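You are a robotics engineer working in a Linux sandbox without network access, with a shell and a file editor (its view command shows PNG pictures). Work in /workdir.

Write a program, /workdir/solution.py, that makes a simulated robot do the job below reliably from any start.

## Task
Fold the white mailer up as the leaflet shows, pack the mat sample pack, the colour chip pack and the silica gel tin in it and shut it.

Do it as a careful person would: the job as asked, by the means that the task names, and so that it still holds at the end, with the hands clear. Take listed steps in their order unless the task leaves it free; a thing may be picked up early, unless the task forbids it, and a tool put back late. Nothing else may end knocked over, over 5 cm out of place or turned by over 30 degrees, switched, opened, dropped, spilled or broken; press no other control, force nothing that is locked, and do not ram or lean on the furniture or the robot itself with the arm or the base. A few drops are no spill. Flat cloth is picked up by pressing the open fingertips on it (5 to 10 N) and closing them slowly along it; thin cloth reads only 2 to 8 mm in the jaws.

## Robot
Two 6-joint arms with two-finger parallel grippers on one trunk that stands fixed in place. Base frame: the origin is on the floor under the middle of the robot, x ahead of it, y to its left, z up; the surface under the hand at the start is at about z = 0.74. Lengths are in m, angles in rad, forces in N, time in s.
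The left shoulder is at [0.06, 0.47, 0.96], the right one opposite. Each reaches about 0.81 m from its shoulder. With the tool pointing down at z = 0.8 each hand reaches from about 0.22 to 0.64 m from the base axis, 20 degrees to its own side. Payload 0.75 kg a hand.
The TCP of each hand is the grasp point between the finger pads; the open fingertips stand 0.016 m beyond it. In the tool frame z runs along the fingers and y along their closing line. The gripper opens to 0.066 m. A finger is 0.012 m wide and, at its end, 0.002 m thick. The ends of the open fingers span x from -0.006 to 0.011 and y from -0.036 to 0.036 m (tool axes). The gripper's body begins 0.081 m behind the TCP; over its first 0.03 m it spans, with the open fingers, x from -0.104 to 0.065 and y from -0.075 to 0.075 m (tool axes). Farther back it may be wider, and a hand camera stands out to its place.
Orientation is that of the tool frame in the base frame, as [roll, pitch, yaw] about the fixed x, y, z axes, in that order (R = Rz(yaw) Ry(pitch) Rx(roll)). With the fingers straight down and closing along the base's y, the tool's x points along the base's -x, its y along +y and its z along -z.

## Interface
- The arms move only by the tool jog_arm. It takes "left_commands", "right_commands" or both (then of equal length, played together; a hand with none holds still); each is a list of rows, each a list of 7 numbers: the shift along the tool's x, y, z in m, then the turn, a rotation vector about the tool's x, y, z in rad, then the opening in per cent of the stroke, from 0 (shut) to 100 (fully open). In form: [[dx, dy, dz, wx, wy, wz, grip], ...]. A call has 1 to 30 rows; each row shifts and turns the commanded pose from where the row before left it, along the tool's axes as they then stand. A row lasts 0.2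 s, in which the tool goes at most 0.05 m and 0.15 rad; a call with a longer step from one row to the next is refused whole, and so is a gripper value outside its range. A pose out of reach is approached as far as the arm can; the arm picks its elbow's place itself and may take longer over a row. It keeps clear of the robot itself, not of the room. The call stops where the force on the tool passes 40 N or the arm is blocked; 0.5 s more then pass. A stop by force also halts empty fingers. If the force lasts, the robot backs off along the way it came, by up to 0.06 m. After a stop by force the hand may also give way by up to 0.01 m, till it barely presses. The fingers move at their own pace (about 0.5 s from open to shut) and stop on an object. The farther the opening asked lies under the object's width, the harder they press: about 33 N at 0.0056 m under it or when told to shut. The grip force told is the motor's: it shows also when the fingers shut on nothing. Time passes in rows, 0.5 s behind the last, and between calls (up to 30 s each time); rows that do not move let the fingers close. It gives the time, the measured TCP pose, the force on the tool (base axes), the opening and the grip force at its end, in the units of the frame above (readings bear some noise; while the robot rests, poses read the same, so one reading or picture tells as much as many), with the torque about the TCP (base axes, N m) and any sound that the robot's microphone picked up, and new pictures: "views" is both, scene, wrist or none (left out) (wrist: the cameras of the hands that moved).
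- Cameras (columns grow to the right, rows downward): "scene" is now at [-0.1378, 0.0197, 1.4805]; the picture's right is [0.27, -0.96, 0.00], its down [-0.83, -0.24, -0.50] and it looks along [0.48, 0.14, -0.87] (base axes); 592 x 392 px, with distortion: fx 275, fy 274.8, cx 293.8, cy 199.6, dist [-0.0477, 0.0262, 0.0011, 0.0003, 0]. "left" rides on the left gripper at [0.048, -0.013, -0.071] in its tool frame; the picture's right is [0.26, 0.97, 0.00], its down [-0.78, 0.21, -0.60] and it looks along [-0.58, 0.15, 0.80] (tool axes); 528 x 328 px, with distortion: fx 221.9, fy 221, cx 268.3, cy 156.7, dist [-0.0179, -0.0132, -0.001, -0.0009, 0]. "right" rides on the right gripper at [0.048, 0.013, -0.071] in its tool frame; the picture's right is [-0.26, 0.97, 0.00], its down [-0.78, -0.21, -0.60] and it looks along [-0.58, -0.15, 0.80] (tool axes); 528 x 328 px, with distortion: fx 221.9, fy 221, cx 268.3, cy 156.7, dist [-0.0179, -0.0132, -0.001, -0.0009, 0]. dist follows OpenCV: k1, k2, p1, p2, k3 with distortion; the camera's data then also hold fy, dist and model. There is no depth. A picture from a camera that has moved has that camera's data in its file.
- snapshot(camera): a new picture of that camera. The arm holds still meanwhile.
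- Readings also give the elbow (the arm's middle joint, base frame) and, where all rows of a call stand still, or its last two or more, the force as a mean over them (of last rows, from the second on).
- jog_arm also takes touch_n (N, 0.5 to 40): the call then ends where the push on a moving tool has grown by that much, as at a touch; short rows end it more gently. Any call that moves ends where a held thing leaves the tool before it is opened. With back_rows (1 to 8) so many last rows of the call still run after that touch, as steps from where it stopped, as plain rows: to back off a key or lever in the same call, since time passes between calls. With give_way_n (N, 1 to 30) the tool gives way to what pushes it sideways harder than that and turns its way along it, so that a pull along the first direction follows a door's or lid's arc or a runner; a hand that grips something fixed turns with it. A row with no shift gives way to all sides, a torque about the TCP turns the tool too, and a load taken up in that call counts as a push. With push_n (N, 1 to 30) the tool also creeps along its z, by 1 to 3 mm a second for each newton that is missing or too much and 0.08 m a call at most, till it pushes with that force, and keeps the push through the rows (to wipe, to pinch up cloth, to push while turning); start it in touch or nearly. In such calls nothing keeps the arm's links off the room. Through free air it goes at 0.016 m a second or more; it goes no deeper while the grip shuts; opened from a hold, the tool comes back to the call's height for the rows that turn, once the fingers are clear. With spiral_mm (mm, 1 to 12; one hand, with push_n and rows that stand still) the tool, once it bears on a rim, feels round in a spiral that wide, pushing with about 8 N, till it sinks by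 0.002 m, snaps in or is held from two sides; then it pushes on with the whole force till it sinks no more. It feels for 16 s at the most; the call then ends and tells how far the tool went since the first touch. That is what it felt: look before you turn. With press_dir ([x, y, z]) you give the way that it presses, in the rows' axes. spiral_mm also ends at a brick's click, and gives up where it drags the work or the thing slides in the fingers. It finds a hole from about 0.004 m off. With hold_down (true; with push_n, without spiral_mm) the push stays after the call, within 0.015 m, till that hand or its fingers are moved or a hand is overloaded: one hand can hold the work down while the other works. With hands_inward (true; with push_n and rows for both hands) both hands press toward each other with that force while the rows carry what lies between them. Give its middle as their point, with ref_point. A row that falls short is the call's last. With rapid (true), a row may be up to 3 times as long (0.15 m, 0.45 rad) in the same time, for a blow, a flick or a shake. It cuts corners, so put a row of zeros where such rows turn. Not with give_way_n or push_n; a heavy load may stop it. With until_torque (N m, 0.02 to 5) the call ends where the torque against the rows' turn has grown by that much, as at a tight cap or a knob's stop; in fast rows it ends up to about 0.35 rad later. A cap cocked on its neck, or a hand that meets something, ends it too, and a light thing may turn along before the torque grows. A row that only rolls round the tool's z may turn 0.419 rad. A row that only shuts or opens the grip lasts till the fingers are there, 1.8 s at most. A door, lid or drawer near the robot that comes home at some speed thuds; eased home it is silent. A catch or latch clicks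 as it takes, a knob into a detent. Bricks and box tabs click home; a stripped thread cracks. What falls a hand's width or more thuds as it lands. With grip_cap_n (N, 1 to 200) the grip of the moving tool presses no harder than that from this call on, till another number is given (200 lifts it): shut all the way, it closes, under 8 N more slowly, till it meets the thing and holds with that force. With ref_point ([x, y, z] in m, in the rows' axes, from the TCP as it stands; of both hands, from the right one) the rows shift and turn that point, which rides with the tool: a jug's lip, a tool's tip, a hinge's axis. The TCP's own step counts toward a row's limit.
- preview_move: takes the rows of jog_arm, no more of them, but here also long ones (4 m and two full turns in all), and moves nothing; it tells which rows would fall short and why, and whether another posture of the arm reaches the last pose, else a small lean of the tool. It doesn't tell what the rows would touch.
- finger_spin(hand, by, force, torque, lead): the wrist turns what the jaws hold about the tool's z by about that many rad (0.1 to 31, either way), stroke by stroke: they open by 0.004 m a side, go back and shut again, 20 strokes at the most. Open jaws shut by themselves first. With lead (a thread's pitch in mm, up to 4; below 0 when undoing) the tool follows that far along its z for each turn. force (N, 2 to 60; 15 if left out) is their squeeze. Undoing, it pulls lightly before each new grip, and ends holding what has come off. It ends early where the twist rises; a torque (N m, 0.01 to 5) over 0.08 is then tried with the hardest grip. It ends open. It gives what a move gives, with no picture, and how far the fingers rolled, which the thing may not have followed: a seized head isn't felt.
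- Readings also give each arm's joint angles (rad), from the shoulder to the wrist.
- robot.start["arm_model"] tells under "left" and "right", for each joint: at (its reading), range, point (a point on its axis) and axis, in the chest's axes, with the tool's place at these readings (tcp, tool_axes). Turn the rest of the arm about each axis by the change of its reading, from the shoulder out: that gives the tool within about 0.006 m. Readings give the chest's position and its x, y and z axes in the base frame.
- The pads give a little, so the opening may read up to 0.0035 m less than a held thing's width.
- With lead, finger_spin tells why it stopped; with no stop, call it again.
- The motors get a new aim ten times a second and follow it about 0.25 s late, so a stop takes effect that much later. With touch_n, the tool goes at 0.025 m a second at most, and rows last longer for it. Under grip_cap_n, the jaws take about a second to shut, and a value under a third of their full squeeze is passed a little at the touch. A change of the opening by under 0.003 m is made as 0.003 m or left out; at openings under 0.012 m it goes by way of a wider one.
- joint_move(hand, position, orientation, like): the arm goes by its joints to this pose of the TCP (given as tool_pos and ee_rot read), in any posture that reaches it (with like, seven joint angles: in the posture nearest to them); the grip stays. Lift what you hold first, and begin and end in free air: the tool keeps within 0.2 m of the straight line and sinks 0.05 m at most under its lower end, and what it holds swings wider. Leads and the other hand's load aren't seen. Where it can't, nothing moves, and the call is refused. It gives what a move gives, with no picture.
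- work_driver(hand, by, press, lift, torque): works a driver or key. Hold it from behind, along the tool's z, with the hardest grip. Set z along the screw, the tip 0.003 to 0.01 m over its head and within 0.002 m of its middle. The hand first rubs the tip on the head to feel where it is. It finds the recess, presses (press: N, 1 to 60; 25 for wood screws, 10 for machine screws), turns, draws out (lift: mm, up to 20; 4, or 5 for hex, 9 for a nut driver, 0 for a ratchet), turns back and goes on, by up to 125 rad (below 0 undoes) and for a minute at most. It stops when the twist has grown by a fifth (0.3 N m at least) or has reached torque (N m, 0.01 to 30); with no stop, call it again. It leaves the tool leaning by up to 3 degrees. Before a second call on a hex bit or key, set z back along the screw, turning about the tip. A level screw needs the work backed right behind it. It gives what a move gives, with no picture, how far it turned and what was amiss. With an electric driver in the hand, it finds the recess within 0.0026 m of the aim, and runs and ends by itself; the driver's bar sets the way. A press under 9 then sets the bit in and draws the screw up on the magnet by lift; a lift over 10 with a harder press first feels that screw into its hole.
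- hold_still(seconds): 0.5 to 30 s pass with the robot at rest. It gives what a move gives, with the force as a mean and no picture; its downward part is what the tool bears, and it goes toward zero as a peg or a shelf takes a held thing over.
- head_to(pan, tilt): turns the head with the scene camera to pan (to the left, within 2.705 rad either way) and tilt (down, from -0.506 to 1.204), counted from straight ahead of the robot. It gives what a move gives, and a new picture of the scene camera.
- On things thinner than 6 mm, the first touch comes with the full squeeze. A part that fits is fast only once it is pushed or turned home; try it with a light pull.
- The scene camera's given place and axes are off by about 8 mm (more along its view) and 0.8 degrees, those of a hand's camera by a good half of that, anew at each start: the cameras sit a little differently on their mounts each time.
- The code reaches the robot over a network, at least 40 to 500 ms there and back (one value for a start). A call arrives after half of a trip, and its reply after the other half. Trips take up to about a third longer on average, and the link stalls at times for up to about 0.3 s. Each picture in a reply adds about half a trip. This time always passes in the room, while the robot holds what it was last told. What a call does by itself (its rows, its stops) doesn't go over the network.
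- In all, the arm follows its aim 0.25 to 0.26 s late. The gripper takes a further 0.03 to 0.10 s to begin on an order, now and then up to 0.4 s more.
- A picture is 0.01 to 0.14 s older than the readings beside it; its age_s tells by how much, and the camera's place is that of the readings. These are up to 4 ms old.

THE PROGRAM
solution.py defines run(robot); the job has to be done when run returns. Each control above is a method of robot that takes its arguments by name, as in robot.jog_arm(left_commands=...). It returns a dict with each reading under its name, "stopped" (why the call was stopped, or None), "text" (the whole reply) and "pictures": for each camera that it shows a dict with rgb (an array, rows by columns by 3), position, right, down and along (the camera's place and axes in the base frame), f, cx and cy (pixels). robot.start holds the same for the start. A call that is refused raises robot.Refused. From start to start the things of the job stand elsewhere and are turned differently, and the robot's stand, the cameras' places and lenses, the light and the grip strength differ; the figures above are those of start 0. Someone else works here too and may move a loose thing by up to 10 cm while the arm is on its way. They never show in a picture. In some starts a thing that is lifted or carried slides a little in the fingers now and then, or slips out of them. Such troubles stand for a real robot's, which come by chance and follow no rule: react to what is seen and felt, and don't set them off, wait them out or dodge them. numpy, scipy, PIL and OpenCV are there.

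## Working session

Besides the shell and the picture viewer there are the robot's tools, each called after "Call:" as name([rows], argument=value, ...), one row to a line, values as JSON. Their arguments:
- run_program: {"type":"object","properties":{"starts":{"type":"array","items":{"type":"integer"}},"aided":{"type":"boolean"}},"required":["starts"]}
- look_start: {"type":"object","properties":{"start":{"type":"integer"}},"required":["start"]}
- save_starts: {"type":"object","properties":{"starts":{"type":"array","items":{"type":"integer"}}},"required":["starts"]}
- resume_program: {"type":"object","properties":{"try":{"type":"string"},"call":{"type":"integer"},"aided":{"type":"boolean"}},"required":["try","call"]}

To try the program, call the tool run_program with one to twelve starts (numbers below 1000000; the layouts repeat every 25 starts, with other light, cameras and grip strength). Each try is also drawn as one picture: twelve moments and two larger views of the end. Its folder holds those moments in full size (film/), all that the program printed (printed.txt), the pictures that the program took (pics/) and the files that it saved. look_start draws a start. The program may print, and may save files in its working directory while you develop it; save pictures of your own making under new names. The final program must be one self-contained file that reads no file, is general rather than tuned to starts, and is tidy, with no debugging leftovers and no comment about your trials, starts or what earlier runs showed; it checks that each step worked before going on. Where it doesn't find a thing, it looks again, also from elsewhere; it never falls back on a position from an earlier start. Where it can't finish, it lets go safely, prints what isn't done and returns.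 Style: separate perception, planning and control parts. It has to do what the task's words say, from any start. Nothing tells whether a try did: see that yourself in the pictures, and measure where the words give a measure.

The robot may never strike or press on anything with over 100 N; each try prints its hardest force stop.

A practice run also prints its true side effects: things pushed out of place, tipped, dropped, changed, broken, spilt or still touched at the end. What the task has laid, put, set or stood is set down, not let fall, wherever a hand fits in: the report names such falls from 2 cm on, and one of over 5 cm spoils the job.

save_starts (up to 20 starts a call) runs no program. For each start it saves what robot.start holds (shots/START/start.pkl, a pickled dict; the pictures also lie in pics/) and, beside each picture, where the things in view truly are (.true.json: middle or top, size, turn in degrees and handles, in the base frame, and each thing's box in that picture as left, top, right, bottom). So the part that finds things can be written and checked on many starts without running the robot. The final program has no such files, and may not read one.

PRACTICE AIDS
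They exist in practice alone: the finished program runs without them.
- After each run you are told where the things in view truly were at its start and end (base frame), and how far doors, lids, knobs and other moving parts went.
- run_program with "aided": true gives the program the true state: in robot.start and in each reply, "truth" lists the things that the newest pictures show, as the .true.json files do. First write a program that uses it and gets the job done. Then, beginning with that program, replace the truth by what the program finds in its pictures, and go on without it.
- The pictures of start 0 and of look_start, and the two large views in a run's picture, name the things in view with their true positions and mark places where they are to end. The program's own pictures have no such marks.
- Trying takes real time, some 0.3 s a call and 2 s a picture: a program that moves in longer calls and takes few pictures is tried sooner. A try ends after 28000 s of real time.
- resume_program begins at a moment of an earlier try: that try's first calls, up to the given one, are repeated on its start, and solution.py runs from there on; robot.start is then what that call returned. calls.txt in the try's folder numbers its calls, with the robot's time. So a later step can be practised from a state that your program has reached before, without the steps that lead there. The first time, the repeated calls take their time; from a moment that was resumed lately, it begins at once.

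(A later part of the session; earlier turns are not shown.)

```bash
cd /workdir; cat src/b_perception.py
```

```text
# ======================================================================================
# Perception
# ======================================================================================

class View:
    """A picture, its lens, and the best known pose of its camera."""

    def __init__(self, picture, place=None, axes=None, doubt=(8 * MM, 0.014)):
        self.picture, self.doubt = picture, doubt
        self.place, self.axes = given_pose(picture) if place is None else (place, axes)
        self.rgb = np.asarray(picture['rgb'])[..., :3]
        colours = gaussian_filter(self.rgb.astype(np.float32), (0.7, 0.7, 0))
        low, high = np.percentile(colours[..., 2], [93, 98])
        white = np.median(colours[(colours[..., 2] >= low) & (colours[..., 2] <= high)], 0)
        if white[2] < 110 or np.ptp(white) > 0.2 * white[2]:
            white = np.full(3, 190.0)
        self.white, self.colours = white[2], (colours / white).astype(np.float32)
        red, green, blue = np.moveaxis(self.colours, 2, 0)
        self.pale = blue - 0.5 * np.maximum(red - blue, 0)
        self.card = ((blue > 0.76 * red) & (red > 0.76 * blue) & (blue > 0.36)).astype(np.float32)
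        self.wood = ((blue < 0.72 * red) & (green > blue) & (red > 0.17)).astype(np.float32)
        dark = ((blue > 0.72 * red) & (self.colours.max(2) < 0.36)) | (self.colours.max(2) < 0.17)
        self.hidden = cv2.dilate(cv2.morphologyEx(dark.astype(np.float32), cv2.MORPH_OPEN, np.ones((6, 6))),
                                 np.ones((9, 9)))

    def pose(self, nudge=None):
        if nudge is None:
            return self.place, self.axes
        return self.place + nudge[:3], turn(nudge[3:]) @ self.axes

    def project(self, points, nudge=None):
        """Pixels of points; those behind the camera land far outside the picture."""
        place, axes = self.pose(nudge)
        seen = (np.asarray(points) - place) @ axes
        depth = np.maximum(seen[..., 2], 1e-4)
        x, y = seen[..., 0] / depth, seen[..., 1] / depth
        lens = self.picture
        k1, k2, p1, p2 = lens.get('dist', (0, 0, 0, 0))[:4]
        r2 = np.minimum(x * x + y * y, 2.5)
        gain = 1 + k1 * r2 + k2 * r2 * r2
        return np.stack([lens['f'] * (x * gain + 2 * p1 * x * y + p2 * (r2 + 2 * x * x)) + lens['cx'],
                         lens.get('fy', lens['f']) * (y * gain + p1 * (r2 + 2 * y * y) + 2 * p2 * x * y)
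                         + lens['cy']], -1)

    def inside(self, pixels, margin=3):
        size = np.array(self.rgb.shape[1::-1])
        return np.all((pixels >= margin) & (pixels <= size - 1 - margin), -1)

    @staticmethod
    def sample(image, pixels):
        return map_coordinates(image, [pixels[..., 1], pixels[..., 0]], order=1)


def given_pose(picture):
    left, _, right = np.linalg.svd(np.column_stack([picture['right'], picture['down'], picture['along']]))
    return np.array(picture['position'], float), left @ right


# ------------------------------------------------------------------- finding the flat blank

def table_grid(step, height, xs=(-0.1, 0.95), ys=(-0.7, 0.7)):
    """Points of a level grid at a height over the table; rows run along x, columns along y."""
    x, y = np.meshgrid(np.arange(*xs, step), np.arange(*ys, step), indexing='ij')
    return np.stack([x, y, np.full(x.shape, TABLE + height)], -1)


def find_blank(view, near=None):
    """The flat blank's rough pose by its outline, and how much of it is in evidence (0 to 1)."""
    step, half = 5 * MM, 62
    grid = table_grid(step, CARD * MM)
    pixels = view.project(grid)
    evidence = view.sample(view.card, pixels) - view.sample(view.wood, pixels)
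    allowed = True if near is None else np.linalg.norm(grid - near.origin, axis=-1) < 0.13
    yaws = np.radians(np.arange(0, 360, 3)) if near is None else near.yaw + np.radians(np.arange(-12, 13, 3))
    best = (-np.inf, None)
    for yaw in yaws:
        shape, blank = np.zeros((2 * half + 1,) * 2, np.uint8), Mailer(0, 0, yaw)
        for name in PANELS:
            corners = blank.face(name)[:, 1::-1] / step + half
            cv2.fillConvexPoly(shape, np.round(corners * 8).astype(np.int32), 1, shift=3)
        rim = cv2.dilate(shape, np.ones((9, 9), np.uint8)) - shape
        pattern = (shape / shape.sum() - rim / rim.sum()).astype(np.float32) / 2
        score = cv2.filter2D(evidence, -1, pattern, borderType=cv2.BORDER_CONSTANT) * allowed
        spot = np.unravel_index(score.argmax(), score.shape)
        if score[spot] > best[0]:
            best = (score[spot], Mailer(*grid[spot][:2], wrap(yaw)))
    return best[1], best[0]


# ------------------------------------------------------------ fitting the mailer to its edges

def rim_points(name, step=4.0):
    """Points along a panel's outline with their outward normals, but for the notch and tabs."""
    outline, points, normals = PANELS[name].outline, [], []
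    for a, b in zip(outline, np.roll(outline, -1, 0)):
        count = int(np.linalg.norm(b - a) / step)
        points += [a + (b - a) * (i + 0.5) / count for i in range(count)]
        normals += [unit([b[1] - a[1], a[0] - b[0]])] * count
    points, normals = np.array(points), np.array(normals)
    x, y = np.abs(points).T
    keep = ~((points[:, 1] < -110) & (x < 13)) & ~((x > 224) & (np.abs(y - 27.5) < 12))
    return points[keep], np.c_[normals, np.zeros(len(normals))][keep]


RIMS = {name: rim_points(name) for name in PANELS}


class Wire:
    """Points along all cut edges, creases and slots of the blank, halfway through the card."""

    def __init__(self):
        names, rows = list(PANELS), []
        for index, (name, panel) in enumerate(PANELS.items()):
            for point, normal in zip(*RIMS[name]):
                beside = [other for other in PANELS if other != name
                          and PANELS[other].depth(point + 0.8 * normal[:2]) > 0]
                if not any(PANELS[other].parent == name for other in beside):
                    crease = panel.parent in beside
                    rows.append([*point, *normal[:2], index, names.index(panel.parent) if crease else index, 0])
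        rows += [[91 * s, y * t, s, 0, 0, 0, 1] for s in (1, -1) for t in (1, -1) for y in np.arange(20, 36, 3)]
        rows = np.array(rows)
        self.points = np.c_[rows[:, :2], np.full(len(rows), CARD / 2)] * MM
        self.outward = np.c_[rows[:, 2:4], np.zeros(len(rows))]
        self.panel, self.partner, self.slot = rows[:, 4].astype(int), rows[:, 5].astype(int), rows[:, 6] > 0
        self.cut = self.panel == self.partner
        self.walls = np.array([np.resize(np.c_[panel.inward, np.sum(panel.outline * panel.inward, 1) * MM], (10, 3))
                               for panel in PANELS.values()], np.float32)

    def placed(self, frames, chosen=slice(None)):
        origins, axes = (part[self.panel[chosen]] for part in frames)
        return origins + np.einsum('nij,nj->ni', axes, self.points[chosen])

    def hits(self, frames, place, points):
        """For each panel, how far along the rays from place (1 at the points) it is met; inf if it is not."""
        origins, axes = frames
        start = np.einsum('pi,pij->pj', place - origins, axes)[:, None].astype(np.float32)
        rays = ((points - place) @ axes).astype(np.float32)
        along = (CARD / 2 * MM - start[..., 2]) / np.where(rays[..., 2] == 0, 1e-9, rays[..., 2])
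        spots = start[..., :2] + along[..., None] * rays[..., :2]
        depths = self.walls[..., :2] @ spots.transpose(0, 2, 1) - self.walls[..., 2:]
        return np.where((along > 0) & (depths.min(1) > -0.3 * MM), along, np.inf)


WIRE = Wire()


class Outline:
    """The edges of the mailer that a view should show: steps from card to table, and dark lines on card."""

    def __init__(self, view, mailer, nudge=None):
        frames, (place, camera) = mailer.frames(), view.pose(nudge)
        points, axes = WIRE.placed(frames), frames[1][WIRE.panel]
        outward, across = np.einsum('nij,nj->ni', axes, WIRE.outward), axes[:, :, 2]
        pixels = view.project(points, nudge)
        tangents = view.project(points + np.cross(across, outward) * MM, nudge) - pixels
        normals = unit(tangents)[:, ::-1] * [1, -1]
        scale = view.picture['f'] / np.maximum((points - place) @ camera[:, 2], 0.01)
        thickness = np.where(WIRE.slot[:, None], outward * 5, across * CARD) * MM
        half = np.abs(np.sum((view.project(points + thickness / 2, nudge) - pixels) * normals, 1))
        half = np.where(WIRE.cut, half, scale * CARD / 2 * MM)
        dark = WIRE.slot | (WIRE.cut & (np.sum((place - points) * outward, 1) > 0))
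        sidestep = normals @ camera[:, :2].T * ((half + 2.5) / scale)[:, None]
        hits = WIRE.hits(frames, place, np.vstack([points, points - sidestep, points + sidestep]))
        hits = hits.reshape(len(PANELS), 3, -1)
        _, behind, ahead = np.isfinite(hits).any(0)
        for own in (WIRE.panel, WIRE.partner):
            hits[own, :, np.arange(len(points))] = np.inf
        covered = (1 - hits.min(0)) * view.picture['f'] / scale > np.array([[4], [25], [25]]) * MM
        seen = view.inside(pixels, 6) & ~covered.any(0) & (np.linalg.norm(tangents, axis=1) > 0.25 * scale * MM)
        line = behind & ahead & dark & (half > 0.45)
        self.chosen = np.flatnonzero(seen & (line | (behind != ahead)) & (view.sample(view.hidden, pixels) < 0.5))
        self.line, self.normals = line[self.chosen], (normals * np.where(behind, 1, -1)[:, None])[self.chosen]
        self.shifts = np.where(line, 0, np.where(dark, -half, half))[self.chosen]
        self.pixels = pixels[self.chosen] + self.shifts[:, None] * self.normals
        rays = points[self.chosen] - place
        ground = place + rays * ((TABLE - place[2]) / np.minimum(rays[:, 2], -1e-6))[:, None]
        self.sure = self.line | ((np.abs(ground[:, 0] - 0.45) < 0.24) & (np.abs(ground[:, 1]) < 0.5))


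def seek_edges(view, outline, width):
    """Along each normal of an outline: the offset at which its edge shows, and whether it does."""
    steps = np.arange(-width - 3, width + 3.01, 0.5)
    line = outline.pixels[:, None] + steps[:, None] * outline.normals[:, None]
    beside = outline.normals[:, None, ::-1] * [1, -1]
    pale = (view.sample(view.pale, line + beside) + view.sample(view.pale, line - beside)) / 2
    card, wood = view.sample(view.card, line) > 0.5, view.sample(view.wood, line) > 0.5
    falls = (pale[:, 5:-7] - pale[:, 7:-5]) / 0.045 * (card[:, :-12] & wood[:, 12:])
    banks = np.minimum(pale[:, :-12], pale[:, 12:])
    dips = (banks - pale[:, 6:-6]) / (0.04 + 0.1 * np.maximum(banks, 0)) * (card[:, :-12] & card[:, 12:])
    response, offsets = np.where(outline.line[:, None], dips, falls), steps[6:-6]
    best = np.argmax(response * (1 - 0.4 * (offsets / width) ** 2), 1)
    rows, index = np.arange(len(best)), np.clip(best, 1, len(offsets) - 2)
    before, peak, after = (response[rows, index + k] for k in (-1, 0, 1))
    found = (peak > 1) & (best == index) & (peak >= np.maximum(before, after))
    return offsets[index] + 0.25 * (before - after) / np.minimum(before - 2 * peak + after, -1e-6), found


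def support(views, mailer, width=2.5):
    """How well a shape agrees with the views: its edges that show, less those that should and do not."""
    total = 0.0
    for view in views:
        outline = Outline(view, mailer)
        offsets, found = seek_edges(view, outline, width)
        total += np.sum(np.where(found, 1 - 0.6 * (offsets / width) ** 2, -0.6 * outline.sure))
    return total


def solve(residuals, values, sigmas, scale, rounds=3):
    """Robust least squares about zero priors. Gives the values and their information."""
    for _ in range(rounds):
        errors = residuals(values)
        slopes = np.column_stack([(residuals(values + probe) - errors) / 0.02
                                  for probe in np.diag(sigmas * 0.02)])
        weights = 1 / (1 + (errors / scale) ** 2) / max(scale, 0.8) ** 2
        information = slopes.T @ (slopes * weights[:, None]) + np.eye(len(values))
        values = values - sigmas * np.linalg.solve(information, slopes.T @ (weights * errors) + values / sigmas)
    return values, information / np.outer(sigmas, sigmas)


class Fit:
    """The mailer fitted to the edges in some views, whose cameras may each be a little off."""

    def __init__(self, views, mailer, loose=(), doubt=(5 * MM, 0.05), widths=(8, 5, 3, 2.5), fold_doubt=12.0):
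        def model(values):
            folds = {name: mailer.folds[name] + change for name, change in zip(loose, values[3:])}
            return mailer.folded(folds).placed(*(values[:3] + [mailer.x, mailer.y, mailer.yaw]))

        def nudges(values):
            return values[3 + len(loose):].reshape(-1, 6)

        def residuals(values):
            frames = model(values).frames()
            return np.concatenate([
                np.sum((view.project(WIRE.placed(frames, chosen), nudge) - targets) * normals, 1)
                for view, nudge, (chosen, targets, normals) in zip(views, nudges(values), matches)])

        sigmas = np.concatenate([[doubt[0], doubt[0], doubt[1]], [fold_doubt] * len(loose),
                                 *[np.repeat(view.doubt, 3) for view in views]])
        values = np.zeros(len(sigmas))
        for width in widths:
            matches, self.expected = [], 0
            for view, nudge in zip(views, nudges(values)):
                outline = Outline(view, model(values), nudge)
                offsets, found = seek_edges(view, outline, width)
                targets = outline.pixels + (offsets - outline.shifts)[:, None] * outline.normals
                matches.append((outline.chosen[found], targets[found], outline.normals[found]))
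                self.expected += np.sum(outline.sure | found)
            values, self.information = solve(residuals, values, sigmas, width / 4, 2)
        self.mailer, self.nudges = model(values), nudges(values)
        self.agreeing = int(np.sum(np.abs(residuals(values)) < 1.2))


# ----------------------------------------------------------------------- calibrating a hand

def fit_fingers(view, opening):
    """The nudge of a hand's camera that lays the open fingers on their outline.

    The view's pose is given in the tool frame. Gives the nudge and its information.
    """
    shade = gaussian_filter(np.minimum(view.rgb.max(2), 0.55 * view.white).astype(np.float32), 0.8)
    nudge, sigmas = np.zeros(6), np.repeat([3.5 * MM, 0.006], 3)
    for width in (16, 10, 6, 3, 3):
        points, targets, normals = [], [], []
        for side in (1, -1):
            corners = finger_corners(opening, side)
            pixels = view.project(corners, nudge)
            hull = cv2.convexHull(pixels.astype(np.float32), returnPoints=False)[:, 0]
            for i, j in zip(hull, np.roll(hull, -1)):
                length = np.linalg.norm(pixels[j] - pixels[i])
                if min(i, j) > 3 or length < 8:
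                    continue
                parts = np.arange(3.5, length - 3, 3) / length
                edge = corners[i] + parts[:, None] * (corners[j] - corners[i])
                normal = unit(pixels[j] - pixels[i])[::-1] * [1, -1]
                normal *= np.sign(normal @ (pixels[i] - pixels.mean(0)))
                steps = np.arange(-width, width + 0.1, 0.25)
                line = view.project(edge, nudge)[:, None] + steps[:, None] * normal
                profile = view.sample(shade, line)
                rise = profile[:, 4:] - profile[:, :-4]
                found = rise.max(1) > 14
                points += list(edge[found])
                targets += list(line[np.arange(len(line)), rise.argmax(1) + 2][found])
                normals += [normal] * found.sum()
        if len(points) < 30:
            return np.zeros(6), np.diag(sigmas ** -2.0)
        nudge, information = solve(lambda n: np.sum((view.project(points, n) - targets) * normals, 1),
                                   nudge, sigmas, width / 3)
    return nudge, information


class Calibration:
    """What the motors cannot tell: each joint's offset, and how each camera sits on its hand."""

    OFFSET_DOUBT = np.array([12, 16, 14, 30, 25, 25]) * 1e-3

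    def __init__(self):
        self.offsets = {hand: np.zeros(6) for hand in SIDE}
        self.mounts = {hand: np.zeros(6) for hand in SIDE}
        self.finger_fits = {hand: [] for hand in SIDE}
        self.sightings = []

    @staticmethod
    def camera(hand, q, seat, offsets, mount):
        tcp, axes = forward(hand, q + offsets)
        return tcp + axes @ (seat[0] + mount[:3]), axes @ turn(mount[3:]) @ seat[1]

    def view(self, hand, picture, q, seat, doubt=(1.2 * MM, 0.004)):
        return View(picture, *self.camera(hand, q, seat, self.offsets[hand], self.mounts[hand]), doubt)

    def add(self, hand, picture, q, seat, opening, blank):
        """Take in a picture of the flat blank. Gives the blank's improved pose, or None."""
        view = self.view(hand, picture, q, seat, (15 * MM, 0.06))
        seen = find_blank(view, blank)[0]
        fit = Fit([view], seen, doubt=(1e-6, 1e-6), widths=(18, 12, 8, 5, 3, 3))
        if fit.agreeing < 70:
            return None
        self.finger_fits[hand].append(fit_fingers(View(picture, *seat), opening))
        place, axes = view.pose(fit.nudges[0])
        spread = np.linalg.inv(fit.information[3:, 3:]) + np.diag(np.repeat([0.8 * MM, 0.003], 3) ** 2)
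        weight = np.linalg.cholesky(np.linalg.inv(spread)).T
        self.sightings.append((hand, q, seat, seen.axes.T @ (place - seen.origin), seen.axes.T @ axes,
                               weight @ np.kron(np.eye(2), seen.axes)))
        return self.adjust(blank)

    def adjust(self, blank):
        """Find the offsets, mounts and blank's pose that best explain all sightings."""
        def unpack(values):
            return ({hand: values[12 * i:12 * i + 12].reshape(2, 6) for i, hand in enumerate(SIDE)},
                    blank.placed(*(values[24:] + [blank.x, blank.y, blank.yaw])))

        def residuals(values):
            arms, pose = unpack(values)
            errors = [values[24:] / [0.02, 0.02, 0.05]]
            for hand, (offsets, mount) in arms.items():
                errors += [offsets / self.OFFSET_DOUBT, priors[hand][1] @ (mount - priors[hand][0])]
            for hand, q, seat, seen_place, seen_axes, weight in self.sightings:
                place, axes = self.camera(hand, q, seat, *arms[hand])
                errors.append(weight @ np.r_[pose.axes.T @ (place - pose.origin) - seen_place,
                                             turn_of(pose.axes.T @ axes @ seen_axes.T)])
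            return np.concatenate(errors)

        priors = {}
        for hand, fits in self.finger_fits.items():
            fits = fits or [(np.zeros(6), np.diag(np.repeat([3.5 * MM, 0.006], 3) ** -2.0))]
            priors[hand] = (np.median([nudge for nudge, _ in fits], 0),
                            np.linalg.cholesky(np.mean([information for _, information in fits], 0)).T)
        start = np.concatenate([np.r_[self.offsets[hand], self.mounts[hand]] for hand in SIDE] + [np.zeros(3)])
        arms, pose = unpack(least_squares(residuals, start, loss='soft_l1', f_scale=2.0, x_scale=0.01,
                                          max_nfev=12).x)
        for hand, (offsets, mount) in arms.items():
            self.offsets[hand], self.mounts[hand] = offsets, mount
        return pose
```

```bash
cd /workdir; cat src/c_control.py
```

```text
# ======================================================================================
# Control
# ======================================================================================

GIVE = np.array([11, 2.6, 2.5, 12, 4, 30]) * 1e-3         # rad by which a joint yields to 1 N m
STICK = np.array([2.2, 3.2, 2.2, 2.4, 2.8, 2.2]) * 1e-3   # rad by which friction holds it back
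GRIND = np.array([0, 1.25, 1.1, 0, 0, 0]) * 1e-3          # and how that grows per N m of load


def weight_torques(hand, q):
    _, tool, axes, points = linkage(hand, q)
    base, elbow, wrist = points[0], points[2], points[3]
    masses = np.array([0.79, 0.32, 0.41, 0.115, 0.65])
    centres = np.array([base + 0.72 * (elbow - base), elbow + 0.35 * (wrist - elbow),
                        elbow + 0.85 * (wrist - elbow), wrist + 0.047 * tool[:, 2],
                        wrist + 0.1 * tool[:, 2] - 0.015 * tool[:, 0]])
    moments = np.cross(centres[None] - points[:, None], -9.81 * UP) * masses[None, :, None]
    return np.sum(np.einsum('jmk,jk->jm', moments, axes) * np.triu(np.ones((6, 5)), -1), 1)


class Goal:
    """Where the fingertips are to be, how far apart (None: as they are), and how they push."""

    def __init__(self, tip, axes, opening=None, push=(0.0, 0.0, 0.0)):
        self.tip, self.axes = np.array(tip, float), axes
        self.opening, self.push = opening, np.array(push, float)

    def but(self, shift=(0.0, 0.0, 0.0), **changes):
        values = dict(tip=self.tip + shift, axes=self.axes, opening=self.opening, push=self.push)
        return Goal(**(values | changes))


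class Arm:
    """One arm's state, and the commands that make up for its sag, friction and offsets."""

    def __init__(self, hand, calibration):
        self.hand, self.calibration = hand, calibration
        self.goal = self.command = self.aim = None
        self.drag, self.effort, self.trim, self.bend = np.zeros(6), np.zeros(6), np.zeros(6), 1

    def read(self, reply):
        self.tcp = np.array(reply[self.hand + '_tool_pos'], float)
        self.tool = Rotation.from_euler('xyz', reply[self.hand + '_ee_rot']).as_matrix()
        self.opening, self.force = reply[self.hand + '_opening'], np.array(reply[self.hand + '_contact_force'])
        self.torque = np.array(reply[self.hand + '_torque'])
        coarse = np.delete(reply[self.hand + '_joint angles'], 2)
        fine = inverse(self.hand, self.tcp, self.tool, np.copysign(1, coarse[4]))
        self.q = fine if fine is not None and np.abs(fine - coarse).max() < 0.012 else coarse

    @property
    def joints(self):
        return self.q + self.calibration.offsets[self.hand]

    @property
    def pose(self):
        """The fingertips' measured place and the tool's axes."""
        tcp, axes = forward(self.hand, self.joints)
        return tcp + axes @ TIP, axes

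    def start_over(self):
        """After a stop the commanded pose is the measured one."""
        self.command, self.aim = (self.tcp, self.tool), self.joints
        self.goal = Goal(*self.pose, self.goal.opening)

    def seat(self, picture):
        """The camera's given pose in the tool frame."""
        place, axes = given_pose(picture)
        return self.tool.T @ (place - self.tcp), self.tool.T @ axes

    def solve(self, goal):
        q = posture(self.hand, goal.tip, goal.axes, self.bend)
        if q is None:
            raise Trouble(f'the {self.hand} hand does not reach {np.round(goal.tip, 3)}')
        return q

    def order(self, q, push):
        """The joint command that brings the arm from its last aim to rest at q, pushing so."""
        tcp, tool, axes, points = linkage(self.hand, q)
        effort = np.cross(axes, tcp + tool @ TIP - points) @ push
        load = weight_torques(self.hand, q) - effort
        self.drag = np.clip(self.drag + (q - self.aim + GIVE * (effort - self.effort)) / 0.002, -1, 1)
        self.aim, self.effort = q, effort
        return (q - self.calibration.offsets[self.hand] + self.trim - GIVE * load
                + self.drag * (STICK + GRIND * np.abs(load)))

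    def row_to(self, goal):
        """The jog row to a near goal. What exceeds a row's limits is left to the next one."""
        place, axes = forward(self.hand, self.order(self.solve(goal), goal.push))
        shift, twist = self.command[1].T @ (place - self.command[0]), turn_of(self.command[1].T @ axes)
        share = min(1.0, 0.049 / (np.linalg.norm(shift) + 1e-9), 0.148 / (np.linalg.norm(twist) + 1e-9))
        shift, twist = shift * share, twist * share
        self.command = self.command[0] + self.command[1] @ shift, self.command[1] @ turn(twist)
        self.goal = goal
        return [*map(float, shift), *map(float, twist), float(np.clip(100 * goal.opening / STROKE, 0, 100))]


def between(start, end, share):
    return Goal(start.tip + share * (end.tip - start.tip),
                start.axes @ turn(share * turn_of(start.axes.T @ end.axes)),
                end.opening, start.push + share * (end.push - start.push))


class Refusal(Trouble):
    """The robot did not take a call, and nothing has moved."""


class Slip(Trouble):
    """What the jaws were closed on has given way or left them."""


class Hands:
    """Moves the two arms in true coordinates and takes the pictures."""

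    def __init__(self, robot):
        self.robot, self.calibration = robot, Calibration()
        self.arms = {hand: Arm(hand, self.calibration) for hand in SIDE}
        self.clicks = 0
        self.take(robot.start)

    def take(self, reply):
        if 'left_tool_pos' in reply:
            for arm in self.arms.values():
                arm.read(reply)
        self.clicks += reply.get('text', '').count('click')
        return reply

    def call(self, control, **arguments):
        try:
            return self.take(getattr(self.robot, control)(**arguments))
        except self.robot.Refused as refusal:
            raise Refusal(f'{control} was refused: {refusal}') from None

    def jump(self, hand, goal, bend):
        """Go through free air by the joints. This also makes the commanded pose known."""
        arm = self.arms[hand]
        arm.aim, arm.trim, arm.bend = arm.joints, np.zeros(6), bend
        q = arm.order(arm.solve(goal), goal.push)
        place, axes = forward(hand, q)
        reply = self.call('joint_move', hand=hand, position=place.tolist(), like=np.insert(q, 2, 0.0).tolist(),
                          orientation=Rotation.from_matrix(axes).as_euler('xyz').tolist())
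        arm.command, arm.goal = (place, axes), goal.but(opening=arm.goal.opening if arm.goal else STROKE)
        self.check(reply, [hand])

    def check(self, reply, moved):
        if reply['stopped'] or 'approached as far' in reply['text']:
            for hand in SIDE:
                if hand in moved or hand + ' hand' in (reply['stopped'] or ''):
                    self.arms[hand].start_over()
            kind = Slip if 'left the tool' in (reply['stopped'] or '') else Trouble
            raise kind(f'a move ended early: {reply["stopped"] or "out of reach"}')

    def move(self, paths, pace=0.025, **options):
        """Follow lists of goals on straight lines, both hands in step; pace is in metres a row."""
        last = {hand: self.arms[hand].goal for hand in paths}
        steps = {hand: [] for hand in paths}
        for index in range(max(map(len, paths.values()))):
            ends = {hand: path[min(index, len(path) - 1)] for hand, path in paths.items()}
            ends = {hand: end.but(opening=last[hand].opening) if end.opening is None else end
                    for hand, end in ends.items()}
            length = max(max(np.linalg.norm(end.tip - last[hand].tip) / pace,
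                             np.linalg.norm(turn_of(last[hand].axes.T @ end.axes)) / min(0.11, 8 * pace),
                             np.linalg.norm(end.push - last[hand].push) / 4) for hand, end in ends.items())
            for hand, end in ends.items():
                steps[hand] += [between(last[hand], end, share) for share in spaced(0, 1, 1 / max(length, 1))]
            last = ends
        for hand, goals in steps.items():
            postures = [self.arms[hand].aim] + [self.arms[hand].solve(goal) for goal in goals]
            if np.abs(np.diff(postures, axis=0)).max() > 0.9:
                raise Trouble(f'the {hand} wrist would have to turn over')
        rows = {hand: [self.arms[hand].row_to(goal) for goal in goals] for hand, goals in steps.items()}
        for first in range(0, len(next(iter(rows.values()))), 30):
            reply = self.call('jog_arm', **{hand + '_commands': rows[hand][first:first + 30] for hand in rows},
                              **options)
            self.check(reply, rows)

    def go(self, hand, *goals, **options):
        self.move({hand: list(goals)}, **options)

    def work(self, hand, *goals, **options):
        """Go to goals, also if the card gives way between the jaws."""
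        for goal in goals:
            for _ in range(3):
                try:
                    self.go(hand, goal, goal, goal, **options)
                    break
                except Slip:
                    pass

    def settle(self, hand, within=1.0 * MM):
        """In free air, trim the joints' commands until the fingertips rest at their goal."""
        arm = self.arms[hand]
        for _ in range(3):
            if np.linalg.norm(arm.pose[0] - arm.goal.tip) < within:
                break
            arm.trim = arm.trim + 0.8 * np.clip(arm.aim - arm.joints, -0.015, 0.015)
            self.go(hand, arm.goal)

    def wait(self, seconds):
        self.call('hold_still', seconds=seconds)

    def picture(self, camera):
        return self.call('snapshot', camera=camera)['pictures'][camera]

    def look(self, hand):
        arm, picture = self.arms[hand], self.picture(hand)
        return self.calibration.view(hand, picture, arm.q, arm.seat(picture))

    def look_from_head(self, pan, tilt):
        return View(self.call('head_to', pan=pan, tilt=tilt)['pictures']['scene'])
```

```bash
cd /workdir; cat src/d_planning.py
```

```text
# ======================================================================================
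# Planning
# ======================================================================================

def parked(hand):
    return Goal([0.27, 0.42 * SIDE[hand], 0.98], pointing(-25 * SIDE[hand], 85))


def choose_bend(hand, goals):
    """The wrist's bend with which a path can be followed, and the room that it leaves to the limits."""
    steps = goals[:1] + [between(a, b, share) for a, b in zip(goals, goals[1:]) for share in spaced(
        0, 1, 1 / max(1, np.linalg.norm(b.tip - a.tip) / 0.02, np.linalg.norm(turn_of(a.axes.T @ b.axes)) / 0.08))]
    best = (1, -1.0)
    for bend in (1, -1):
        qs = [posture(hand, step.tip, step.axes, bend) for step in steps]
        if all(q is not None for q in qs) and np.abs(np.diff(qs, axis=0)).max(initial=0) < 0.9:
            qs = np.array(qs)
            room = min(np.min(qs - Q_MIN), np.min(Q_MAX - qs), np.abs(qs[:, 4]).min())
            best = max(best, (bend, room if bend > 0 else 0.15 * room), key=lambda option: option[1])
    return best


def hand_cloud(hand, tip, axes, opening):
    return tip + np.vstack([box_points(*box, 0.025) for box in hand_boxes(hand, opening)]) @ axes.T


class Travel:
    """Plans joint moves that keep a hand clear of some points, the table and the robot's deck."""

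    MARGIN = 0.03
    DECK = (0.215, 0.835)         # the deck ends at this x, and this is its top

    def __init__(self, hand, opening, obstacles, load=0.0):
        self.hand, self.obstacles, self.boxes = hand, obstacles, hand_boxes(hand, opening)
        if load:
            self.boxes = np.vstack([self.boxes, [[(-load, -0.03, -0.012), (load, 0.03, 0.008)]]])
        self.corners = np.vstack([box_points(*box, 1.0) for box in self.boxes])

    def clearance(self, tip, axes):
        corners, points = tip + self.corners @ axes.T, (self.obstacles - tip) @ axes
        points = points[np.linalg.norm(points - [0, 0, -0.1], axis=1) < 0.19][:, None]
        apart = np.maximum(self.boxes[:, 0] - points, points - self.boxes[:, 1])
        apart = np.linalg.norm(np.maximum(apart, 0), axis=2) + np.minimum(apart.max(2), 0)
        return min(apart.min(initial=1.0), corners[:, 2].min() - TABLE - 0.012,
                   np.maximum(corners[:, 0] - self.DECK[0], corners[:, 2] - self.DECK[1]).min())

    def risk(self, start, end):
        """The cost of one move between two postures: one, and more for coming close or swinging wide."""
        shares = np.r_[0, spaced(0, 1, 0.09 / max(np.abs(end - start)[:3].max() * 2, np.abs(end - start).max(), 0.3))]
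        poses = [forward(self.hand, start + share * (end - start)) for share in shares]
        places = np.array([place for place, _ in poses])
        astray = np.linalg.norm(places - places[0] - shares[:, None] * (places[-1] - places[0]), axis=1).max()
        if astray > 0.17 or places[:, 2].min() < min(places[0, 2], places[-1, 2]) - 0.04:
            return 1e4
        gaps = np.array([self.clearance(place + axes @ TIP, axes) for place, axes in poses])
        wanted = np.clip(min(gaps[0], gaps[-1]) - 0.002, 0.015, self.MARGIN)
        return 1 + np.sum(np.maximum(wanted - gaps, 0) ** 2) / (5 * MM) ** 2

    def around(self, goal, bend):
        """Stations near a goal, farther from the work, each with its posture and the risk between the two."""
        side, home = SIDE[self.hand], posture(self.hand, goal.tip, goal.axes, bend)
        stations = []
        for shift in ((0, 0, 0.07), (0, 0.08 * side, 0.05), (-0.02, 0.03 * side, 0.15), (-0.04, 0.14 * side, 0.14),
                      (-0.08, 0.08 * side, 0.22)):
            station = goal.but(shift)
            q = posture(self.hand, station.tip, station.axes, bend)
            if home is not None and q is not None:
                stations.append(([(station, bend)], q, self.risk(home, q)))
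        return stations

    def plan(self, joints, goal, bend, detour=False):
        """Goals with their wrist bends that lead from a posture to a goal; with detour, by the parking place."""
        end, rest = posture(self.hand, goal.tip, goal.axes, bend), parked(self.hand)
        if end is None:
            raise Trouble(f'the {self.hand} hand does not reach {np.round(goal.tip, 3)}')
        if not detour and self.risk(joints, end) < 1.5:
            return [(goal, bend)]
        place, axes = forward(self.hand, joints)
        exits = [([], joints, 0.0)] + self.around(Goal(place + axes @ TIP, axes), np.copysign(1, joints[4]))
        entries = [([], end, 0.0)] + self.around(goal, bend)
        middle = posture(self.hand, rest.tip, rest.axes)
        out, into = (min([(risk + self.risk(q, middle), legs) for legs, q, risk in stations], key=lambda o: o[0])
                     for stations in (exits, entries))
        best = (out[0] + into[0], out[1] + [(rest, 1)] + into[1])
        for (first, start, risk), (last, stop, more) in [(a, b) for a in exits for b in entries if not detour]:
            if risk + more + 1 < best[0]:
                best = min(best, (risk + more + self.risk(start, stop), first + last), key=lambda option: option[0])
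        return best[1] + [(goal, bend)]


def viewpoint(hand, target, swing, elevation, roll, distance):
    """A goal from which the hand's camera looks at a target, or as near to it as is in reach."""
    side = SIDE[hand]
    axes = pointing(bearing(hand, target) + swing * side, elevation, roll * side)
    eye = target - distance * axes @ [-0.577, 0.153 * side, 0.802]
    tip = eye + axes @ (TIP - [0.048, -0.013 * side, -0.071])
    tip[2] = max(tip[2], TABLE + 0.09)
    for _ in range(20):
        q = posture(hand, tip, axes)
        if q is not None and q[2] > 0.45 and q[4] > 0.25:
            return Goal(tip, axes)
        tip[:2] += 0.015 * unit(shoulder(hand)[:2] - tip[:2])
    return None


def finger_ends(axes, opening, sides=(1, -1)):
    """Corners of the fingers' ends, from the point between them."""
    return np.array([[x * MM, side * (opening / 2 + y * MM), 0.0]
                     for side in sides for x in (-5.5, 5.5) for y in (0, 2.6)]) @ axes.T


def finger_toward(axes, direction):
    """The side of the finger that lies farther in a direction."""
    return np.sign(axes[:, 1] @ direction)


def touching(point, normal, axes, opening=0.0, sides=(1, -1)):
    """A goal with the ends of these fingers on the surface through a point."""
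    ends = finger_ends(axes, opening, sides)
    middle = ends.mean(0)
    return Goal(point - middle - normal * np.min((ends - middle) @ normal), axes, opening)


def pressing(point, axes, opening=0.0):
    """Goals that set the fingertips on a level surface."""
    return [touching(point + UP * height * MM, UP, axes, opening) for height in (30, 5, -1.5)]


# ------------------------------------------------------------------------- working a crease

MARK, HAND_AT = {1: '+', -1: '-'}, {1: 'right', -1: 'left'}
CREASE_STRENGTH = 1.15          # N m for each metre of crease while it gives
CREASE_LENGTH = {'front': 189, 'back': 189, 'lid': 175, 'tuck': 165, 'front ear': 57, 'back ear': 57,
                 'wing': 92, 'outer': 107, 'top': 99, 'inner': 99}


def crease_torque(name):
    return CREASE_STRENGTH * CREASE_LENGTH[name.rstrip('+-')] * MM


def resting(fold):
    """The fold to which a crease springs back after it was held there."""
    return 0.595 * fold


def outer_normal(shape, name):
    return -shape.frame(name)[1][:, 2]


def push_on(shape, name, point, crease):
    """The force square on a panel's outer face that makes a crease give."""
    inward = -outer_normal(shape, name)
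    panel = PANELS[crease]
    lever = np.cross(point - shape.at(panel.pivot, crease), inward) @ shape.frame(crease)[1] @ panel.axis
    return inward * crease_torque(crease) / max(lever, 0.025)


def on_face(shape, name, place, axes, opening=0.0, sides=(1, -1)):
    """A goal with fingertips behind a place on a panel's outer face, and the fingers just touching the panel."""
    normal = outer_normal(shape, name)
    goal = touching(shape.at([*place, 0], name), normal, axes, opening, sides)
    rim = (shape.at(np.c_[RIMS[name][0], np.zeros(len(RIMS[name][0]))], name) - goal.tip) @ axes / MM
    gap, half = 0.0, opening / 2 / MM
    for side in sides:
        faces = np.array([[0, 0, 1], [0, 0, -1], [-1, 0, 0.34], [1, 0, 0.21], [0, side, 0.41], [0, -side, -0.085]])
        depths = [0, 97, 5.5, 5.5, half + 2.6, -half] - rim @ faces.T
        rates = faces @ (normal @ axes) + 1e-9
        leaving = np.min(np.where(rates < 0, -depths / rates, np.inf), 1)
        entering = np.max(np.where(rates > 0, -depths / rates, -np.inf), 1)
        gap = np.max(leaving[entering < leaving], initial=gap)
    return goal.but(normal * gap * MM)


def pinching(foot, outward, upright, tilt, span):
    """A goal with one fingertip at foot and the other that far outward, raised by tilt degrees."""
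    axes = turn(np.cross(outward, UP) * np.radians(tilt)) @ upright
    return Goal(foot + axes[:, 1] * finger_toward(axes, outward) * span / 2, axes, span)


def blend(*keys, step=7.0):
    """Rows of numbers that lead through the key rows, their first number in small steps."""
    keys = np.array(keys, float)
    return np.vstack([keys[:1]] + [a + share * (b - a) for a, b in zip(keys, keys[1:])
                                   for share in spaced(0, 1, step / max(abs(b[0] - a[0]), 1e-6))[:, None]])


def sided(box, s, azimuth, elevation, roll, lean=0.0):
    """Tool axes for work on the + side, or their mirror image for the - side, leaning away from the lid."""
    return turn(box.axes[:, 0] * np.radians(lean)) @ box.tool(90 + s * (azimuth - 90), elevation, s * roll)


class Stroke:
    """A fingertip's way while it bends a crease: goals with the folds that they are to bring about."""

    def __init__(self, hand, crease, away):
        self.hand, self.crease, self.away = hand, crease, away
        self.folds, self.goals = [], []

    def add(self, shape, name, goal, crease=None, squeeze=0.0):
        """Append a goal; its push grows over the first degrees to what makes the crease give."""
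        self.folds.append(shape.folds[self.crease])
        share = min(1.0, (self.folds[-1] - self.folds[0]) / 25)
        along = shape.frame(name)[1] @ PANELS[name].outward
        self.goals.append(goal.but(push=0.85 * share * push_on(shape, name, goal.tip, crease or self.crease)
                                   - squeeze * along))

    def way_in(self):
        first = self.goals[0].but(push=np.zeros(3))
        return [first.but(self.away + UP * 0.07), first.but(self.away + UP * 0.015), first.but(self.away), first]

    def way_back(self):
        """Back along the way until the flap has sprung back."""
        rest = resting(self.folds[-1])
        return [goal.but(push=goal.push * np.clip((fold - rest) / (self.folds[-1] - rest), 0, 1))
                for fold, goal in zip(self.folds[::-1], self.goals[::-1]) if fold > rest - 22][1::2]


def stretch(keys, start, end, step=7.0):
    """Rows for folds from start to end, the other numbers read off between the key rows."""
    keys, folds = np.array(keys, float), np.r_[start, spaced(start, end, step)]
    return np.column_stack([folds] + [np.interp(folds, keys[:, 0], column) for column in keys.T[1:]])


def flap_stroke(box, s, crease, name, keys, start, end, away, squeeze=0.0):
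    """Bend a crease by the outer face of a panel, with the finger that lies on that side.

    Each key row gives a fold, the place on the panel, the tool's azimuth, elevation and roll, and the opening.
    """
    stroke = Stroke(HAND_AT[s], crease, box.axes @ np.multiply(away, [s, 1, 1]) * MM)
    for fold, x, y, azimuth, elevation, roll, opening in stretch(keys, start, end):
        shape, axes = box.folded({crease: fold}), sided(box, s, azimuth, elevation, roll)
        side = finger_toward(axes, outer_normal(shape, name))
        goal = on_face(shape, name, (s * x, y), axes, opening * MM, [side] if opening else (1, -1))
        stroke.add(shape, name, goal, crease, squeeze * np.clip((55 - fold) / 20, 0, 1))
    return stroke


def front_stroke(box, start, end, x=40):
    keys = ((10, x, -108, 92, 68, -90, 66), (30, x, -102, 95, 66, -90, 66), (60, x, -100, 100, 64, -90, 45),
            (95, x, -100, 105, 62, -90, 38))
    return flap_stroke(box, 1, 'front', 'front', keys, start, end, (0, -18, 0), 5.0)


def back_stroke(box, start, end):
    """Raise the back wall by the lid, with the fingers astride its wing."""
    keys = ((9, 72, 178, 165, 30, 70, 66), (20, 72, 178, 170, 24, 60, 66), (35, 72, 178, 180, 18, 58, 66),
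            (50, 72, 178, 188, 16, 45, 66), (75, 68, 180, 200, 26, 20, 66), (100, 60, 182, 205, 34, 5, 66),
            (149, 60, 182, 205, 36, 0, 66))
    return flap_stroke(box, 1, 'back', 'lid', keys, start, end, (85, 0, 0))


def ear_stroke(box, wall, s):
    name = wall + ' ear' + MARK[s]
    keys = {'front': ((0, 130, -76, 168, 46, 0, 0), (140, 130, -76, 166, 45, 0, 0)),
            'back': ((0, 132, 74, 182, 41, -125, 0), (60, 130, 76, 168, 45, -100, 0), (140, 130, 76, 166, 39, -100, 0))}
    return flap_stroke(box, s, name, name, keys[wall], box.folds[name] - 10, 142, (30, 5 * np.sign(keys[wall][0][2]), 0))


def side_names(s):
    return [name + MARK[s] for name in ('outer', 'top', 'inner')]


def raising_stroke(box, s):
    """Scoop a side wall up with the outer finger."""
    outer, top, inner = side_names(s)
    stroke, bent = Stroke(HAND_AT[s], outer, box.axes @ [0.02 * s, 0, 0]), box.folds[inner]
    for _, *folds, depth, elevation, roll, lean, opening in blend(
            (0, 0, 0, bent, 0.4 * bent, 67, -70, 2, 60), (25, 12, 6, max(bent, 27), 14, 66, -72, 6, 60),
            (100, 90, 8, 29, 22, 65, -78, 10, 50)):
        shape, axes = box.folded(dict(zip((outer, top, inner), folds))), sided(box, s, 180, elevation, roll, lean)
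        goal = on_face(shape, inner, ((224.7 - depth) * s, 0), axes, opening * MM,
                       [finger_toward(axes, s * box.axes[:, 0])])
        stroke.add(shape, inner, goal, outer, 3.5 * np.clip(2 - folds[0] / 15, 0, 1))
    return stroke


def rolling_stroke(box, s):
    """Push a raised side wall over and down with the inner finger, while the outer one backs it.

    The finger starts close to the narrow top panel, so that its crease gives before the inner wall's.
    """
    names, outward = side_names(s), s * box.axes[:, 0]
    rest = [box.folds[name] for name in names]
    stroke = Stroke(HAND_AT[s], names[0], 0.02 * outer_normal(box, names[2]))
    for _, *folds, reach, elevation, roll, slack, force, backing in blend(
            (0, *rest, 12, 62, -52, 25, 0, 0), (40, 89, rest[1] + 3, rest[2] + 4, 9, 62, -70, 15, 2, 0),
            (65, 91, max(rest[1], 25), 32, 8, 64, -76, 10, 11, 0), (125, 90, 88, 40, 11, 68, -84, 8, 8, 0),
            (150, 90, 90, 58, 28, 79, -90, 5, 4, 0), (170, 90, 86, 75, 42, 91, -90, 4, 3, 0)):
        shape, axes = box.folded(dict(zip(names, folds))), sided(box, s, 180, elevation, roll, 12)
        side = finger_toward(axes, -outward)
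        pusher = on_face(shape, names[2], ((166.2 + reach) * s, 0), axes, 0.0, [side]).tip
        across, normal = -side * axes[:, 1], outer_normal(shape, names[0])
        room = (shape.at([130 * s, 0, 0], names[0]) - pusher) @ normal + slack * MM
        opening = np.clip(room / max(across @ normal, 0.1), 0.013, STROKE)
        stroke.add(shape, names[2], Goal(pusher + across * opening / 2, axes, opening), names[2])
        stroke.goals[-1].push = -force * outer_normal(shape, names[2]) - backing * outward
    return stroke


def holding(shape, name, place, heading, flip, opening=0.0, tilt=0.0):
    """A goal with the fingertips on both faces of a panel, pointing along it; heading is counted from its X."""
    frame = shape.frame(name)[1] @ rot_z(np.radians(heading)) @ rot_y(np.radians(tilt))
    axes = np.column_stack([flip * frame[:, 1], flip * frame[:, 2], frame[:, 0]])
    return Goal(shape.at([*place, CARD / 2], name), axes, opening)


def on_wing(shape, s, opening=0.0, slant=15, flip=1):
    return holding(shape, 'wing' + MARK[s], (116 * s, 180), -90 - slant * s, flip * s, opening, -3)


def on_tuck(shape, s, opening=0.0):
    return holding(shape, 'tuck', (62 * s, 240), 90 + 90 * s, s, opening)


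# ----------------------------------------------------------------------- carrying a pack

def gripping(pack, half_turns, lean):
    """A goal with the open fingertips beside a pack's long sides, leaning along its length."""
    axes = pointing(np.degrees(pack.yaw) + 180 * half_turns, 90 - lean)
    return Goal(pack.origin + UP * (4 + 5 * np.sin(np.radians(abs(lean)))) * MM, axes, STROKE)


def plan_carry(hand, pack, target, leans=(0, 10, -10, 20, -20, 30, -30, 40, -40)):
    """Grips on a pack where it lies and where it is to lie: the most upright ones that leave the arm room."""
    best = (0.0, None)
    for lean in leans:
        rooms = [max((choose_bend(hand, [grip.but(UP * 0.09), grip])[1], half_turns)
                     for half_turns in (0, 1) for grip in [gripping(place, half_turns, lean)])
                 for place in (pack, target)]
        merit = min(rooms[0][0], rooms[1][0], 0.35) * (1 - abs(lean) / 100)
        if merit > best[0]:
            best = (merit, (lean, rooms[0][1], rooms[1][1]))
    return best[1]


# ------------------------------------------------------------------ sliding the flat blank

BENCH = (0.415, 0.0, -np.pi / 2)          # where the mailer is worked on: lid away from the robot
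BALANCE = np.array([0.0, 70.0, 0.0])     # the blank is turned about this place


def slid(blank, target, share):
    """The blank that share of the way to a target pose."""
    yaw = blank.yaw + share * wrap(target.yaw - blank.yaw)
    middle = (1 - share) * blank.at(BALANCE) + share * target.at(BALANCE)
    return blank.placed(*(middle - rot_z(yaw) @ BALANCE * MM)[:2], yaw)


def plan_slide(blank, target):
    """A place on the blank for each hand's fingertips, and the blank's poses as far as they take it."""
    tools = {hand: pointing(-85 * SIDE[hand], 66) for hand in SIDE}
    poses = [slid(blank, target, share) for share in np.linspace(0, 1, 13)]
    best = (0, 0.0, None)
    for middle in (10, 45):
        for angle in np.radians(np.arange(0, 360, 10)):
            arm = 98 * np.array([np.cos(angle), np.sin(angle), 0])
            places = {hand: [0, middle, CARD] + SIDE[hand] * arm for hand in SIDE}
            count, squareness = 0, np.inf
            for pose in poses:
                tips = {hand: pose.at(places[hand]) for hand in SIDE}
                apart = tips['left'][1] - tips['right'][1]
                if apart < 0.15 or any(tip[0] < 0.275 or posture(hand, tip, tools[hand]) is None
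                                       for hand, tip in tips.items()):
                    break
                count, squareness = count + 1, min(squareness, apart)
            best = max(best, (count, squareness - middle * 1e-4, places), key=lambda option: option[:2])
    if best[0] < 2:
        raise Trouble('the blank lies out of reach')
    return best[2], tools, poses[:best[0]]
```

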